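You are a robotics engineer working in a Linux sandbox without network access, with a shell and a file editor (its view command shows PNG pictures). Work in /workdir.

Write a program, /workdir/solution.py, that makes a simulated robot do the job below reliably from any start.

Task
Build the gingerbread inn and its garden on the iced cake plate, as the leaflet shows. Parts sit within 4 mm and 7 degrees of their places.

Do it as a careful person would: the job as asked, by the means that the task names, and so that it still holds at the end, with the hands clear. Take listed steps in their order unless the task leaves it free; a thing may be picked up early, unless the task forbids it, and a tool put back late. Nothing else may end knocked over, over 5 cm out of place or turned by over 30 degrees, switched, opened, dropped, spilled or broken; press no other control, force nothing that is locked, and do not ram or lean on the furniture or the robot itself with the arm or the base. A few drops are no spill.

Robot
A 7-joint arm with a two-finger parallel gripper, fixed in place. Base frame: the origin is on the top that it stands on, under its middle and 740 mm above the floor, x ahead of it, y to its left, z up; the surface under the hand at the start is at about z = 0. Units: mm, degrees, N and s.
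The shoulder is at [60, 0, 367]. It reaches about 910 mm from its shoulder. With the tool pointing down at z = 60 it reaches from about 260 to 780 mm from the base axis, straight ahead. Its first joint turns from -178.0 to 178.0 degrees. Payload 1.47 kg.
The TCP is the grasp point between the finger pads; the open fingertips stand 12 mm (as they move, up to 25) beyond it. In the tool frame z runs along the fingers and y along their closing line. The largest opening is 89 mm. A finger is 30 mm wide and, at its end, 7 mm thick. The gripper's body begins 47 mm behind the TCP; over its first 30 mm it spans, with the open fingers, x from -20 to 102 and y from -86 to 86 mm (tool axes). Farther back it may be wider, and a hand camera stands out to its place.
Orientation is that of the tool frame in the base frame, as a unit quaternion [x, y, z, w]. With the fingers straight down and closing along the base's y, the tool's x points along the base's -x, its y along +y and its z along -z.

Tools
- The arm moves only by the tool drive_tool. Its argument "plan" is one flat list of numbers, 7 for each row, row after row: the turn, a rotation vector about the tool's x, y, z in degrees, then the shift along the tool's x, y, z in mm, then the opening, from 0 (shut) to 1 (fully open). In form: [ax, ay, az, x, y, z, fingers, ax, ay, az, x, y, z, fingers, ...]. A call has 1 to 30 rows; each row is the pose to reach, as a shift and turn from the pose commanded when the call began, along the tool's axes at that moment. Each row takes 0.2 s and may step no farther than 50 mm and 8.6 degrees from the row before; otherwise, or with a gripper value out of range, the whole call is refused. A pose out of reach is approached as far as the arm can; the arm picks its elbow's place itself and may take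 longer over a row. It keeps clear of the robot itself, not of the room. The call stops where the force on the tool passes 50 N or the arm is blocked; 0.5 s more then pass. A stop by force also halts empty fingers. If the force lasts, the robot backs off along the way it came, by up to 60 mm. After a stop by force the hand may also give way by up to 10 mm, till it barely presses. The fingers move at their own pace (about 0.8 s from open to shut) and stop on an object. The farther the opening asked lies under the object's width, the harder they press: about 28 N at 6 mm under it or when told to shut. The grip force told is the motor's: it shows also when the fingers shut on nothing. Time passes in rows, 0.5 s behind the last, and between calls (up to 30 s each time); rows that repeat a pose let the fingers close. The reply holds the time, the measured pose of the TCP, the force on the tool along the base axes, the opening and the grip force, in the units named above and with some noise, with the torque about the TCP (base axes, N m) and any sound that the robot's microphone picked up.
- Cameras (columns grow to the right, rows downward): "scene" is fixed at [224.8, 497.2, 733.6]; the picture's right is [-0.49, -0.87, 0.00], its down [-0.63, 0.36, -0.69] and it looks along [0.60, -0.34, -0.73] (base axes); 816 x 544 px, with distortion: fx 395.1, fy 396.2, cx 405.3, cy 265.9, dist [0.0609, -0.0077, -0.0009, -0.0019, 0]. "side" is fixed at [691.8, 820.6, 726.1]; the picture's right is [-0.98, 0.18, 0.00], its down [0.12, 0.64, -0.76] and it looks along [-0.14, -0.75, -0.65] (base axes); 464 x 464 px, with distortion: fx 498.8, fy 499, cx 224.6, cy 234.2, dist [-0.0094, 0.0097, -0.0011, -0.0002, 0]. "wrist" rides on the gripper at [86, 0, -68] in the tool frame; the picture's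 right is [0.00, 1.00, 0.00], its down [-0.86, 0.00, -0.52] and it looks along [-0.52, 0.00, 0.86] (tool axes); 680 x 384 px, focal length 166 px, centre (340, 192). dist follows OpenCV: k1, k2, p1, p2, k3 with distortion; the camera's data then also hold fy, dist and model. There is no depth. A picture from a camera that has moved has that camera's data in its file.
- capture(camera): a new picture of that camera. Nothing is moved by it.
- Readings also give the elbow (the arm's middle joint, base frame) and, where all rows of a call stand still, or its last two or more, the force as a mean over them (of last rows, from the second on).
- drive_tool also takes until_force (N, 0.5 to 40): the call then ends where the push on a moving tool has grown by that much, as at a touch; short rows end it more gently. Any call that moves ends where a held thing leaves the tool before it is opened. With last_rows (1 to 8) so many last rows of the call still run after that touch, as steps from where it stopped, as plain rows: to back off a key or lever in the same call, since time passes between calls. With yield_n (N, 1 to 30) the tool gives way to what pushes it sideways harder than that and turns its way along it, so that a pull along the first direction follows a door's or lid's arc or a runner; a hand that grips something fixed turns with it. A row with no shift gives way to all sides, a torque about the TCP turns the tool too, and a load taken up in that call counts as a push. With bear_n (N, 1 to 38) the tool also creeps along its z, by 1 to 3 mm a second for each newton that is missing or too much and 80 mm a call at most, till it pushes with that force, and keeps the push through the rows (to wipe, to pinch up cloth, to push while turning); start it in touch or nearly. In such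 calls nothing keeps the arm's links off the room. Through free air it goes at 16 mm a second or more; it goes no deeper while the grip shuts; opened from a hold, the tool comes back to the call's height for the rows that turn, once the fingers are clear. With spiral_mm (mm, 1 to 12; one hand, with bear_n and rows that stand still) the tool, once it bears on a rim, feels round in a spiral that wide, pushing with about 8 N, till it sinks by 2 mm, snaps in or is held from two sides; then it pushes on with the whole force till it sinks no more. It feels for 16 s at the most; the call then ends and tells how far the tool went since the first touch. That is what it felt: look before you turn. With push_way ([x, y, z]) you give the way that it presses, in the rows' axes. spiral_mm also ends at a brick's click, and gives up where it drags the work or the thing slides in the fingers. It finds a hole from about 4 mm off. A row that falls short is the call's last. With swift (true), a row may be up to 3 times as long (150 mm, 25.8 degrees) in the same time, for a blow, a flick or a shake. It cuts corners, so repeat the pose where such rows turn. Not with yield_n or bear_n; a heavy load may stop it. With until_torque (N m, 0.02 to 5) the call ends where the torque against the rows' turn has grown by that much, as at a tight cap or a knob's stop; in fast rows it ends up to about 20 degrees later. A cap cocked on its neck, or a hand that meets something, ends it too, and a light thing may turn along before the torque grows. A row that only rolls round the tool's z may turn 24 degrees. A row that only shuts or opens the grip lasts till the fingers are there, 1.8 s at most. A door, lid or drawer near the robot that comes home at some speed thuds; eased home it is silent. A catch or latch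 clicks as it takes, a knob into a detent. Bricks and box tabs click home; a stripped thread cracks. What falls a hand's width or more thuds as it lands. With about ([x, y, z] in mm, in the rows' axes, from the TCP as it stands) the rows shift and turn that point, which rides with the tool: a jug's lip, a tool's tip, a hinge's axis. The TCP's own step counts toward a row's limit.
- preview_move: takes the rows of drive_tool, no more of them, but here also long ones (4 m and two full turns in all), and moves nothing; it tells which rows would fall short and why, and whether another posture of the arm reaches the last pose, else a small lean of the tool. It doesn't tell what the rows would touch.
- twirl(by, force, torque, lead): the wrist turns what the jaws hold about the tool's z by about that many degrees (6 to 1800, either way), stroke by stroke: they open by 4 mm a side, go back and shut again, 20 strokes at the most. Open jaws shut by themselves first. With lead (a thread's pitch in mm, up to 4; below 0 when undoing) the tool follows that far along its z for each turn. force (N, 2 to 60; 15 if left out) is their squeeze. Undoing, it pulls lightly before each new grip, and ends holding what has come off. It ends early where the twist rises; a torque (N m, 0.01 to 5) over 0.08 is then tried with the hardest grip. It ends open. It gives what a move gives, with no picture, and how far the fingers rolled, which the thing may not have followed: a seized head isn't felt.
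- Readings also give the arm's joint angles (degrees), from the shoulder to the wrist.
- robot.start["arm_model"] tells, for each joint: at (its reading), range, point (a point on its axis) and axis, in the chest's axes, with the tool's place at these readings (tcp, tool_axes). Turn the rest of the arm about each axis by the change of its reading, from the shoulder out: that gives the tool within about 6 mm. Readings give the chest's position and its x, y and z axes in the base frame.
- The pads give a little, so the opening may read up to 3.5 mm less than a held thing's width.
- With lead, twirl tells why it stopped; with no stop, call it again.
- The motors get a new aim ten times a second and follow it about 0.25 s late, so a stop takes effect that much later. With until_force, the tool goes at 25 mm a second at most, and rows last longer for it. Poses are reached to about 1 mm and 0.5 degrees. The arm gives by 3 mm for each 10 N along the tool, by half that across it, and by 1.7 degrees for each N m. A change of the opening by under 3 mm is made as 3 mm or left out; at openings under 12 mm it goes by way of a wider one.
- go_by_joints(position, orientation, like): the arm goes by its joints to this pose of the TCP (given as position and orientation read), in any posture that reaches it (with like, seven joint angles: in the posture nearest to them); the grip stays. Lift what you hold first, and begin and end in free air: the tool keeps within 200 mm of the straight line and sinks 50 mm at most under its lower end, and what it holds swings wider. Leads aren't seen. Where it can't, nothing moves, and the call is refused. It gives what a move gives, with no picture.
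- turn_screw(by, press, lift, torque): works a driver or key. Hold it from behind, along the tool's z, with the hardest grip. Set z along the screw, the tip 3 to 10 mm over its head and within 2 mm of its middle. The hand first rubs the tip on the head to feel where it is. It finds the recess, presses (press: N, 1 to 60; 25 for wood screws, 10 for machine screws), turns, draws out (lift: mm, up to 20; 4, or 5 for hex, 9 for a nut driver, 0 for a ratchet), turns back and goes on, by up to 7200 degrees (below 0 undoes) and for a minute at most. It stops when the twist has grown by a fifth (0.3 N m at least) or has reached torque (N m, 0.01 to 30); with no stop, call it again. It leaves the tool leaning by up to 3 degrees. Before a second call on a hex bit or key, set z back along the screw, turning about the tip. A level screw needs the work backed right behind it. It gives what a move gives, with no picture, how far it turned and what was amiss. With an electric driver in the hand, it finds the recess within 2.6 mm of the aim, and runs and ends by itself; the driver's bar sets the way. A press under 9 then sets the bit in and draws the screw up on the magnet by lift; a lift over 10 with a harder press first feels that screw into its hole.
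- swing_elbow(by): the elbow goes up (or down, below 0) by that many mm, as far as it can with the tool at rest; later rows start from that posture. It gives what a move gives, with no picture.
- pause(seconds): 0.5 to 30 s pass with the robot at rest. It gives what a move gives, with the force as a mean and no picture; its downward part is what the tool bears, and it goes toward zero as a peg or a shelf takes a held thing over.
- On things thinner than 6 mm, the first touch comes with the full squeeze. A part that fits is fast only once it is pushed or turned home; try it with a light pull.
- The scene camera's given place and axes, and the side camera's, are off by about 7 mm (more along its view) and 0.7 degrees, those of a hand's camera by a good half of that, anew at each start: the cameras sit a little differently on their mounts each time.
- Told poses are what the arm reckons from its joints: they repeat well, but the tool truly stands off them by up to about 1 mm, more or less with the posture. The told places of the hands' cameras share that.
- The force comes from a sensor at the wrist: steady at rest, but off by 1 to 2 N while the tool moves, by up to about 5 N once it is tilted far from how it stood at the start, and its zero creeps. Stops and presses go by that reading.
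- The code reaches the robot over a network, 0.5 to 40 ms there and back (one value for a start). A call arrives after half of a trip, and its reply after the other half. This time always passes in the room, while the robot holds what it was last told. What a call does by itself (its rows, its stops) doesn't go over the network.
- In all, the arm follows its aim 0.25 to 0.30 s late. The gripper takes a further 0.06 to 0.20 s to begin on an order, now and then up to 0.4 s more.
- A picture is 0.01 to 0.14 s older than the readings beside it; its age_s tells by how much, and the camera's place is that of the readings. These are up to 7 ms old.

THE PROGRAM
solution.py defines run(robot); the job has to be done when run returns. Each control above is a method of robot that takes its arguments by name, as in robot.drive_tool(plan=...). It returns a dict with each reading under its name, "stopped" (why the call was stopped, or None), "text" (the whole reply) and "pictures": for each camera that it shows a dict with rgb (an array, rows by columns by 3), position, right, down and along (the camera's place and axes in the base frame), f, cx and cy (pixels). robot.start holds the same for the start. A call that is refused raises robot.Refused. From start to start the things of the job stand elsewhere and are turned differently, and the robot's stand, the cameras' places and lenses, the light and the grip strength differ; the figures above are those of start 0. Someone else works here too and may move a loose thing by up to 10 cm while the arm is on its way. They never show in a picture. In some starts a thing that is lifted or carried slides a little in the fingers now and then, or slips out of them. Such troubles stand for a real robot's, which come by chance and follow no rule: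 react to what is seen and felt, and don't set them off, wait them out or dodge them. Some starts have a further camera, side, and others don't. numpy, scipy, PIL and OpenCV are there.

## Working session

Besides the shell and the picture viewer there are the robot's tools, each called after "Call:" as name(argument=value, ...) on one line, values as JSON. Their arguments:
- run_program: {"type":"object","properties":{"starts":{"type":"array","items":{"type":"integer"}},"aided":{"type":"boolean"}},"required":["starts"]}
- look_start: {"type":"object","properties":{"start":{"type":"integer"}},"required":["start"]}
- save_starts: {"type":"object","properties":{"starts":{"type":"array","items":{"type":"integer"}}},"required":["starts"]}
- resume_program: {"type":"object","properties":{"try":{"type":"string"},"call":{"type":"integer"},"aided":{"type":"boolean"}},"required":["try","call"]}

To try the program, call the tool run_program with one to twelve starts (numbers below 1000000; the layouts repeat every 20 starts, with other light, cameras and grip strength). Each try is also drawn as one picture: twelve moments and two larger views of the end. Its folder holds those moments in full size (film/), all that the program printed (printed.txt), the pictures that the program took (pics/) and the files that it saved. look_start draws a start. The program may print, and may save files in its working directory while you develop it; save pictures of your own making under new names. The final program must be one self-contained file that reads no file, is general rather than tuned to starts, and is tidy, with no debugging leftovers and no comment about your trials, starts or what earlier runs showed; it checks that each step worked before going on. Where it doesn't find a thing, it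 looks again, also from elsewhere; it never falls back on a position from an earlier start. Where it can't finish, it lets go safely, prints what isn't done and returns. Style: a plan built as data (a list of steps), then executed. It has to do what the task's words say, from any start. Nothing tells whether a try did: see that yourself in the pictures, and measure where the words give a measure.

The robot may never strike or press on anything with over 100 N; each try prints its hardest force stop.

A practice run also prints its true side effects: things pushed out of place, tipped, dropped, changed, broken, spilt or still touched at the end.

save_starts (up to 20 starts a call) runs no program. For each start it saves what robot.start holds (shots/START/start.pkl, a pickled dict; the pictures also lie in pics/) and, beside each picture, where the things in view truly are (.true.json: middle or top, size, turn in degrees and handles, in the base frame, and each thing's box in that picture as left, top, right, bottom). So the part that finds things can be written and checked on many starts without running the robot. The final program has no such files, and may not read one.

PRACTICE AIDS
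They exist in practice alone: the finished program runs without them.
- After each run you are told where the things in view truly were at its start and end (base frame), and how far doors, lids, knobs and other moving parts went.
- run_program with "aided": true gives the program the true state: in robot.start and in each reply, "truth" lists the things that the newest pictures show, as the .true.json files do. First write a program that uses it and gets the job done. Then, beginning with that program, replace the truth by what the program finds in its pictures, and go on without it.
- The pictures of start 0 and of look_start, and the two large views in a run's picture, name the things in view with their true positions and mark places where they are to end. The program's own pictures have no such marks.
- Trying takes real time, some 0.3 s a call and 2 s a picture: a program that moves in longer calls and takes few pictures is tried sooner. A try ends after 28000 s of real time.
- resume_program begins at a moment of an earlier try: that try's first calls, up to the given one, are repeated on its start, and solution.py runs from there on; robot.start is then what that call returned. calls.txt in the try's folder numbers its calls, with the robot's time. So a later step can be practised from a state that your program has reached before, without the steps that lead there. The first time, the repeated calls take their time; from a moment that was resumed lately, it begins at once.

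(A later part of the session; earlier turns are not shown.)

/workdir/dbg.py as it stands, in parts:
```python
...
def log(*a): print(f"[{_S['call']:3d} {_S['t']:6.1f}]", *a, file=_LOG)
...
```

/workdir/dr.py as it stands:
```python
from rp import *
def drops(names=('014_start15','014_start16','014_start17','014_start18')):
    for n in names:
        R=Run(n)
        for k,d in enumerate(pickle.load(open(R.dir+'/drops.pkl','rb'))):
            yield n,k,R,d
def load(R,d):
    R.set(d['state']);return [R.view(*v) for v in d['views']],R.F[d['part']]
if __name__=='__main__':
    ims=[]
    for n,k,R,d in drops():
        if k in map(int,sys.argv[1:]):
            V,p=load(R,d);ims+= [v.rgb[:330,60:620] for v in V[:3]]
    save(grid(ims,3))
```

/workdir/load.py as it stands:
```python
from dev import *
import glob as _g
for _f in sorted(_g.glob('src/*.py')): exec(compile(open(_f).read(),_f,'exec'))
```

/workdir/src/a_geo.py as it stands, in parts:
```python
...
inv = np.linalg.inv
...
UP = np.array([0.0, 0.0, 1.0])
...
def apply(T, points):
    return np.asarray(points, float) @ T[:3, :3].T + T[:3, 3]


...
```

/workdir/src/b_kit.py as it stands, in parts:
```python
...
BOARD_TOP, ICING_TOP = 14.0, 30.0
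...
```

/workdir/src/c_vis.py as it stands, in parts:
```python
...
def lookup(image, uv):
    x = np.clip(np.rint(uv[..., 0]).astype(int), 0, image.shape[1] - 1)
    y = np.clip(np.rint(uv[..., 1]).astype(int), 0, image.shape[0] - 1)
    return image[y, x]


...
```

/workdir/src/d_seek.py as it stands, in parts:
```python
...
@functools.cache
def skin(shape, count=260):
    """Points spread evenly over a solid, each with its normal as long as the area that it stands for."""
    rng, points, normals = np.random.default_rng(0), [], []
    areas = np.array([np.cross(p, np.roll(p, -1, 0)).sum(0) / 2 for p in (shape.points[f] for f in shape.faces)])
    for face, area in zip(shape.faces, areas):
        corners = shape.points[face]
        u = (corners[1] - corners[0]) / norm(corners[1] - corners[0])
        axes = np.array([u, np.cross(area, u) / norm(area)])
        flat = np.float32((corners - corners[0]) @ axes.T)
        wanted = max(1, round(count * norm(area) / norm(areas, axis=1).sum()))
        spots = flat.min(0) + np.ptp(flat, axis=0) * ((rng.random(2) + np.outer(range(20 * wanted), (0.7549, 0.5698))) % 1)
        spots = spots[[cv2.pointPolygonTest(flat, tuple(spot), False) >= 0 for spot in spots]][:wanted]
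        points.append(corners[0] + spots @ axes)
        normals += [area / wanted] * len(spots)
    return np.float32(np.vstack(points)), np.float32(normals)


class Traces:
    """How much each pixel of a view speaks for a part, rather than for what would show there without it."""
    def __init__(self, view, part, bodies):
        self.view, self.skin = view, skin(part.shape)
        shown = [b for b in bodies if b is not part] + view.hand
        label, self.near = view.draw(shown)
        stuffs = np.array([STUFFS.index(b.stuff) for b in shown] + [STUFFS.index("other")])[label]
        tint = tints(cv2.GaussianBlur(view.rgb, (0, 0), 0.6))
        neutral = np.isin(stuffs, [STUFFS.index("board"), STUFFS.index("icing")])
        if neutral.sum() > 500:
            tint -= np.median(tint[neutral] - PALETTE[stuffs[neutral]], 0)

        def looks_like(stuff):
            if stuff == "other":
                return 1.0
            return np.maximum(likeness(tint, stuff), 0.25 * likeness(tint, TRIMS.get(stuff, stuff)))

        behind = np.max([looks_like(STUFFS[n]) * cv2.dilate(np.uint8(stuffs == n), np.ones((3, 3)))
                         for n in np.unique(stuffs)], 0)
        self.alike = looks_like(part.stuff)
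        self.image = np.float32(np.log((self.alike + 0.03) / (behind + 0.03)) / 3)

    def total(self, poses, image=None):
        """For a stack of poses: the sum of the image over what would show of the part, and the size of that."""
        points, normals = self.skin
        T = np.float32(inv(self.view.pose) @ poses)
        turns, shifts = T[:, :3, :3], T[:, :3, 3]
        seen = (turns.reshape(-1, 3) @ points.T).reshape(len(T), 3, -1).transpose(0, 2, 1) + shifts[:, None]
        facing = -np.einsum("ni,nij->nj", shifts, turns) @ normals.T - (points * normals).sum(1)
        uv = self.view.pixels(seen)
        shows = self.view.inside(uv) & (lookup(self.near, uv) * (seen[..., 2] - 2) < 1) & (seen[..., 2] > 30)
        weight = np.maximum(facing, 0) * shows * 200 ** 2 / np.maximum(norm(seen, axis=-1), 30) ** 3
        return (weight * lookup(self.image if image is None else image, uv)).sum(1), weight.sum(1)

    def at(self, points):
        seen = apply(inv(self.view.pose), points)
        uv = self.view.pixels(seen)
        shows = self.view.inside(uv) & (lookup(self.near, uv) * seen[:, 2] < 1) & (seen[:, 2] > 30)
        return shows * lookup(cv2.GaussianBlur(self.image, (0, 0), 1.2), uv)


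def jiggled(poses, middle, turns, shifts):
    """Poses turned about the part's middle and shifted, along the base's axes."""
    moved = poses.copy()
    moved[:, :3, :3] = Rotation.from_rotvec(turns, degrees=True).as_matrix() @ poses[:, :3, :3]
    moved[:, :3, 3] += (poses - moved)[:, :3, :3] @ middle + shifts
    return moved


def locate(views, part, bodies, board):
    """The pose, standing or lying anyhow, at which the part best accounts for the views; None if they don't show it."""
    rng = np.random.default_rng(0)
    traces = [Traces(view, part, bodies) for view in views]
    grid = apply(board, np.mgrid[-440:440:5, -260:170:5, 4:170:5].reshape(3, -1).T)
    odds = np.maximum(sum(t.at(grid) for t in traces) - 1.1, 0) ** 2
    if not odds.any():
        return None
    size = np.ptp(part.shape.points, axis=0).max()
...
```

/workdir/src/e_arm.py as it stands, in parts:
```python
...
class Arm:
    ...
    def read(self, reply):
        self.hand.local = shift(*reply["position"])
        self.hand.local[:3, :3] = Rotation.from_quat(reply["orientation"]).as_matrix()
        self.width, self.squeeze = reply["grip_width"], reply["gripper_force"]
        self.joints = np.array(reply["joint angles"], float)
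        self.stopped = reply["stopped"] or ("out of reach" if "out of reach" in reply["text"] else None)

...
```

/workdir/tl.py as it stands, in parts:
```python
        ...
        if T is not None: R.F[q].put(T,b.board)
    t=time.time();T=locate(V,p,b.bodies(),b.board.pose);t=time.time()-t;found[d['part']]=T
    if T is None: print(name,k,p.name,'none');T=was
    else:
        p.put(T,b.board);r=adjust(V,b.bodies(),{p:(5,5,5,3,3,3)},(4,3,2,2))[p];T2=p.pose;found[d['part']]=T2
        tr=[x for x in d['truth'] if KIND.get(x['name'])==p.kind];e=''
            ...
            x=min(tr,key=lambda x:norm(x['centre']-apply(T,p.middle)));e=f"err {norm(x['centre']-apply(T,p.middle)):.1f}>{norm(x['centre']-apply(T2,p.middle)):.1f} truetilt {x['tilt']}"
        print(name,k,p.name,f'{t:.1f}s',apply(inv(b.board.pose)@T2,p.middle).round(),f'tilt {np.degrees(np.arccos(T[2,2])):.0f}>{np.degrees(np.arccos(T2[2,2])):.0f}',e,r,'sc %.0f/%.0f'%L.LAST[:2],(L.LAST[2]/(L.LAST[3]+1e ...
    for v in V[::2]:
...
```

View /workdir/v/l15.png

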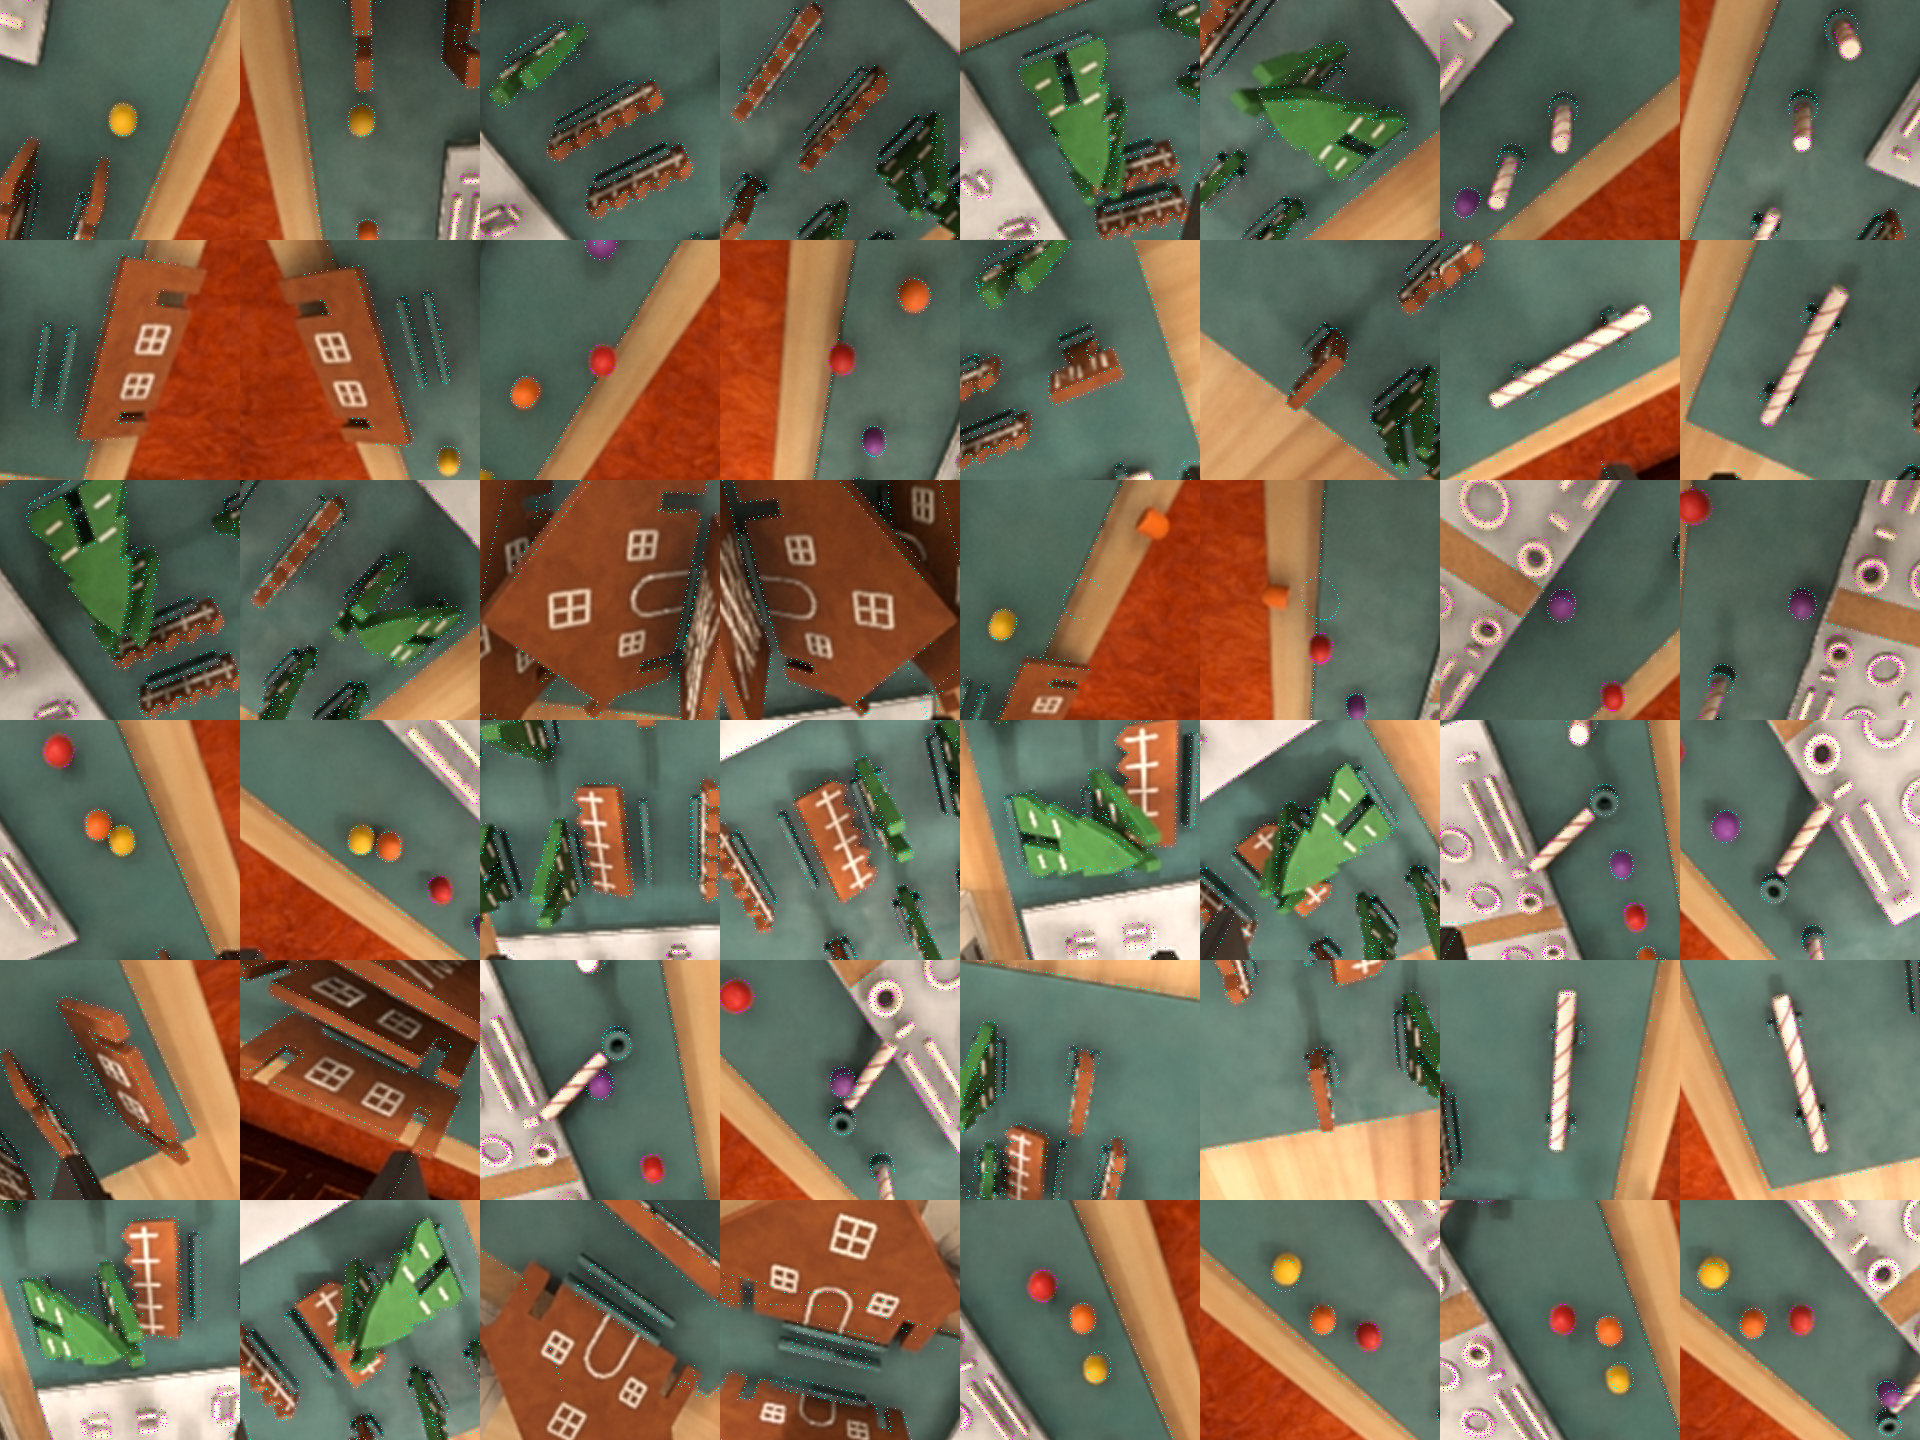

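```bash
cd /workdir && python3 - <<'E'
s=open('src/d_seek.py').read()
s=s.replace("                return 1.0\n","                return 0.4\n")
s=s.replace("""        self.image = np.float32(np.log((self.alike + 0.03) / (behind + 0.03)) / 3)
""","""        self.image = cv2.GaussianBlur(np.float32(np.log((self.alike + 0.03) / (behind + 0.03)) / 3), (0, 0), 0.8)
""").replace("lookup(cv2.GaussianBlur(self.image, (0, 0), 1.2), uv)","lookup(self.image, uv)")
s=s.replace("def skin(shape, count=260):","def skin(shape, count):").replace("self.view, self.skin = view, skin(part.shape)","self.view, self.shape = view, part.shape")
s=s.replace("def total(self, poses, image=None):","def total(self, poses, count, image=None):").replace("points, normals = self.skin","points, normals = skin(self.shape, count)")
a=s.index('def locate')
s=s[:a]+'''def ground_under(points, board):
    """The height of the table, the board or the plate under each point."""
    x, y = np.moveaxis(apply(inv(board), points)[..., :2], -1, 0)
    return np.select([(abs(x) < 157) & (abs(y) < 109), (abs(x) < 387) & (y > -207) & (y < 117)], [ICING_TOP, BOARD_TOP], 0)


def locate(views, part, bodies, board, rng):
    """The pose, standing or lying anyhow, at which the part best accounts for the views; None if they don't show it."""
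    traces = [Traces(view, part, bodies) for view in views]
    grid = apply(board, np.mgrid[-440:440:5, -260:170:5, 4:170:5].reshape(3, -1).T)
    odds = np.maximum(sum(t.at(grid) for t in traces) - 1.1, 0) ** 2
    if not odds.any():
        return None
    size = np.ptp(part.shape.points, axis=0).max()

    def scores(poses, count):
        corners = part.shape.points @ poses[:, :3, :3].transpose(0, 2, 1) + poses[:, None, :3, 3]
        sunk = np.maximum((ground_under(corners, board) - corners[..., 2]).max(1) - 0.5, 0)
        score = sum(t.total(poses, count)[0] for t in traces)
        return score - 0.03 * sunk * abs(score)

    def climb(poses, freedom):
        for rounds, kept, tries, step, count in ((8, 120, 14, 0.14, 150), (14, 30, 24, 0.07, 300),
                                                 (20, 8, 40, 0.04, 600), (12, 2, 60, 0.015, 1500)):
            poses = poses[np.argsort(-scores(poses, count))[:kept]]
            for _ in range(rounds):
                moves = rng.normal(size=(kept * tries, 6)) * rng.random((kept * tries, 1)) * freedom * step
                moves[::tries] = 0
                poses = jiggled(np.repeat(poses, tries, 0), part.middle, moves[:, :3] * 170, moves[:, 3:] * (size / 2 + 15))
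                poses = poses[np.arange(kept) * tries + scores(poses, count).reshape(kept, tries).argmax(1)]
        return max(zip(scores(poses, count), poses), key=lambda pair: pair[0])

    spots = grid[rng.choice(len(grid), 6000, p=odds / odds.sum())]
    upright = np.tile(np.eye(4), (len(spots), 1, 1))
    anyhow = jiggled(upright, part.middle, Rotation.random(len(spots), rng).as_rotvec(degrees=True), spots - part.middle)
    upright = jiggled(upright, part.middle, rng.random((len(spots), 1)) * 180 * UP, spots * (1, 1, 0) + part.home[2, 3] * UP)
    (score, pose), standing = climb(np.vstack([anyhow, upright[:2000]]), 1), climb(upright[:1000], (0, 0, 1, 1, 1, 0))
    if standing[0] > 0.95 * score:
        score, pose = standing
    sums, sizes = np.array([t.total(pose[None], 600, t.alike > 0.05) for t in traces])[..., 0].T
    global LAST; LAST = score, standing[0], sums, sizes
    return pose
'''
open('src/d_seek.py','w').write(s)
s=open('tl.py').read()
s=s.replace("b.board.pose);t=","b.board.pose,np.random.default_rng(0));t=").replace("{p:(5,5,5,3,3,3)},(4,3,2,2)","{p:(6,6,6,4,4,4)},(6,4,3,2,2)").replace("np.arccos(T[2,2])","np.arccos(min(1,T[2,2]))")
open('tl.py','w').write(s)
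E
export OMP_NUM_THREADS=1; python3 tl.py 15 16 > /tmp/a.txt 2>&1 & python3 tl.py 17 18 > /tmp/b.txt 2>&1; wait; cat /tmp/a.txt /tmp/b.txt | sed 's/ sc / /' | cut -c1-120
```

```text
15 0 yellow gumdrop 3.0s [-179. -170.   24.] tilt 0>0  (70, 70) 563/563 [0.9 0.8 0.8] [246. 245. 244.]
15 1 fence 3.0s [238. -10.  31.] tilt 0>0 err 0.9>1.0 truetilt 0 (98, 105) 2167/2167 [0.7 0.7 0.8] [1091. 1078.  979.]
15 2 pointed fir 3.0s [226.  64.  54.] tilt 55>46 err 4.8>0.2 truetilt 45 (146, 190) 4596/2448 [0.9 0.9 0.9] [2333. 2458
15 3 stick 2.8s [ 140. -170.   44.] tilt 0>0 err 0.5>0.8 truetilt 0 (67, 67) 543/543 [1.  0.9 0.8] [244. 253. 250.]
15 4 wall 3.1s [-268. -223.   14.] tilt 110>108 err 2.6>1.2 truetilt 109 (155, 187) 7973/3734 [0.9 0.9 0.9] [4230. 6006.
15 5 red gumdrop 3.3s [ -32. -206.   23.] tilt 0>1  (62, 62) 548/548 [0.9 0.8 0.8] [246. 245. 239.]
15 6 sign 3.0s [334. -24.  44.] tilt 0>1 err 0.7>0.8 truetilt 0 (100, 105) 2157/2157 [0.8 0.9 0.8] [1090.  971.  836.]
15 7 ridge 3.1s [ 281. -152.   29.] tilt 0>1  (212, 212) 2411/2411 [1. 1. 1.] [ 822. 1088.  738.]
15 8 split fir 3.3s [226.  36.  52.] tilt 11>12 err 1.4>0.7 truetilt 12 (97, 114) 2073/1282 [0.9 0.9 1. ] [1054.  903.  
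15 9 gable 3.5s [-267.   53.   55.] tilt 53>53 err 1.9>0.7 truetilt 53 (271, 279) 22433/10524 [0.9 0.9 0.9] [11121.  822
15 10 orange gumdrop 3.1s [ -70. -240.   10.] tilt 16>15  (27, 27) 100/44 [1. 1. 1.] [214. 253. 200.]
15 11 purple gumdrop 3.1s [   7. -128.   24.] tilt 0>2  (59, 63) 592/592 [0.9 0.9 0.8] [246. 243. 247.]
16 0 yellow gumdrop 3.1s [ -98. -180.   25.] tilt 0>1  (65, 65) 515/515 [0.9 0.9 0.9] [212. 220. 216.]
16 1 fence 2.8s [239.  12.  25.] tilt 102>114 err 1.9>1.2 truetilt 115 (139, 166) 3433/1967 [0.7 0.8 0.8] [1757. 1555. 1
16 2 pointed fir 3.0s [222.  64.  55.] tilt 43>44 err 0.9>0.8 truetilt 43 (122, 169) 3179/1609 [0.9 0.9 0.9] [2123. 1664
16 3 stick 3.0s [  65. -132.   28.] tilt 71>73 err 3.8>1.6 truetilt 72 (75, 75) 768/103 [1. 1. 1.] [365. 371. 388.]
16 4 wall 2.9s [-270. -172.   44.] tilt 11>10 err 1.5>1.0 truetilt 11 (192, 215) 5714/4431 [0.9 0.9 0.9] [1938. 2439. 33
16 5 purple gumdrop 3.2s [  61. -151.   24.] tilt 0>4  (57, 62) 530/530 [0.9 0.9 0.9] [199. 217. 219.]
16 6 sign 2.8s [333. -24.  44.] tilt 0>0 err 0.8>0.7 truetilt 0 (94, 101) 1574/1574 [0.9 0.8 0.9] [580. 963. 595.]
16 7 ridge 2.8s [ 289. -152.   30.] tilt 0>0  (184, 184) 2015/2015 [1. 1. 1.] [788. 804. 782.]
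16 8 split fir 2.7s [224.  36.  51.] tilt 11>11 err 0.6>1.2 truetilt 12 (87, 97) 1883/1245 [0.9 0.7 0.8] [915. 958. 890.
16 9 gable 2.9s [-291.  161.   47.] tilt 62>60 err 2.6>1.0 truetilt 61 (133, 164) 7253/1207 [0.9 0.9 0.9] [9192. 9741. 9
16 10 orange gumdrop 3.1s [ -58. -184.   23.] tilt 0>1  (65, 65) 485/485 [0.9 0.8 0.8] [218. 216. 217.]
16 11 red gumdrop 3.0s [ -36. -159.   23.] tilt 0>2  (66, 66) 512/512 [0.9 0.8 0.8] [217. 217. 217.]
17 0 red gumdrop 3.0s [ -63. -189.   24.] tilt 0>2  (64, 64) 593/593 [0.9 0.9 0.9] [233. 233. 233.]
17 1 fence 3.1s [232. -84.  25.] tilt 109>116 err 1.4>1.1 truetilt 115 (178, 180) 4408/2503 [0.8 0.8 0.9] [1620. 2042. 2
17 2 pointed fir 2.9s [221.  65.  56.] tilt 45>44 err 1.6>0.9 truetilt 43 (156, 178) 4266/2319 [0.9 1.  0.9] [2438. 2307
17 3 stick 2.9s [240. -72.  17.] tilt 76>76 err 141.8>141.8 truetilt 0 (0, 0) 10/-206 [0.9 0.8 1. ] [21. 22.  7.]
17 4 wall 3.0s [-276. -155.   49.] tilt 49>49 err 11.8>9.7 truetilt 36 (126, 272) 6454/2594 [0.9 0.8 0.9] [4553. 3651. 4
17 5 orange gumdrop 3.3s [ -79. -170.   24.] tilt 0>1  (66, 68) 528/528 [0.9 0.8 0.8] [233. 233. 233.]
17 6 sign 3.0s [318.  15.  35.] tilt 61>63 err 2.1>0.8 truetilt 63 (136, 136) 2988/1233 [0.8 0.9 0.9] [ 903. 1599. 1302.
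17 7 ridge 3.1s [ 287. -156.   29.] tilt 0>0  (211, 220) 2049/2049 [0.9 0.9 1. ] [ 701. 1034.  653.]
17 8 split fir 3.3s [325.  48.  51.] tilt 12>12 err 1.4>1.5 truetilt 12 (103, 116) 2502/1729 [0.9 0.9 0.8] [1078. 1281. 
17 9 gable 3.5s [-278.   62.   73.] tilt 42>33 err 6.8>0.9 truetilt 33 (263, 298) 14339/7424 [0.9 0.9 0.9] [9102. 7716. 
17 10 yellow gumdrop 3.3s [-146. -169.   23.] tilt 0>1  (66, 66) 538/538 [1.  0.8 0.8] [233. 232. 232.]
17 11 purple gumdrop 3.4s [  26. -162.   24.] tilt 0>2  (62, 66) 581/581 [0.9 0.9 0.9] [235. 230. 233.]
18 0 orange gumdrop 3.3s [ -77. -166.   24.] tilt 0>1  (69, 69) 527/527 [0.9 0.9 0.8] [229. 229. 227.]
18 1 fence 3.1s [232. -30.  32.] tilt 0>1 err 1.5>1.6 truetilt 0 (138, 147) 2134/2134 [0.8 0.8 0.8] [1188.  956. 1052.]
18 2 pointed fir 3.2s [336. 138.  18.] tilt 110>110 err 0.9>2.0 truetilt 109 (116, 148) 2679/633 [0.9 0.9 0.9] [2409. 20
18 3 stick 3.1s [ 395. -125.   15.] tilt 67>68 err 260.4>260.5 truetilt 0 (3, 17) 37/3 [0. 1. 1.] [ 0. 42. 61.]
18 4 wall 3.1s [-279. -166.   43.] tilt 0>0 err 1.3>1.0 truetilt 0 (245, 251) 5196/5196 [0.9 0.9 1. ] [1860. 3366. 1266.
18 5 purple gumdrop 3.2s [  40. -155.   21.] tilt 0>2  (52, 58) 539/539 [0.9 0.8 0.8] [228. 230. 228.]
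18 6 sign 2.9s [334.  14.  33.] tilt 57>59 err 2.7>0.4 truetilt 59 (96, 110) 2866/1238 [0.8 0.9 0.9] [ 622. 1592. 1135.]
18 7 ridge 3.1s [ 285. -155.   29.] tilt 0>1  (211, 212) 1612/1612 [0.8 0.9 1. ] [ 663. 1006.  587.]
18 8 split fir 3.0s [325.  48.  51.] tilt 11>11 err 1.4>1.1 truetilt 11 (112, 118) 2792/2073 [0.9 0.9 0.9] [1097. 1179. 
18 9 gable 3.1s [-272.   62.   73.] tilt 37>33 err 3.7>0.7 truetilt 33 (247, 269) 13327/6814 [1.  0.9 1. ] [9221. 5041. 
18 10 yellow gumdrop 3.3s [-113. -169.   24.] tilt 0>0  (68, 68) 509/509 [0.9 0.8 0.8] [226. 232. 229.]
18 11 red gumdrop 3.0s [ -58. -182.   23.] tilt 0>2  (67, 68) 529/529 [0.9 0.9 0.8] [227. 228. 229.]
```

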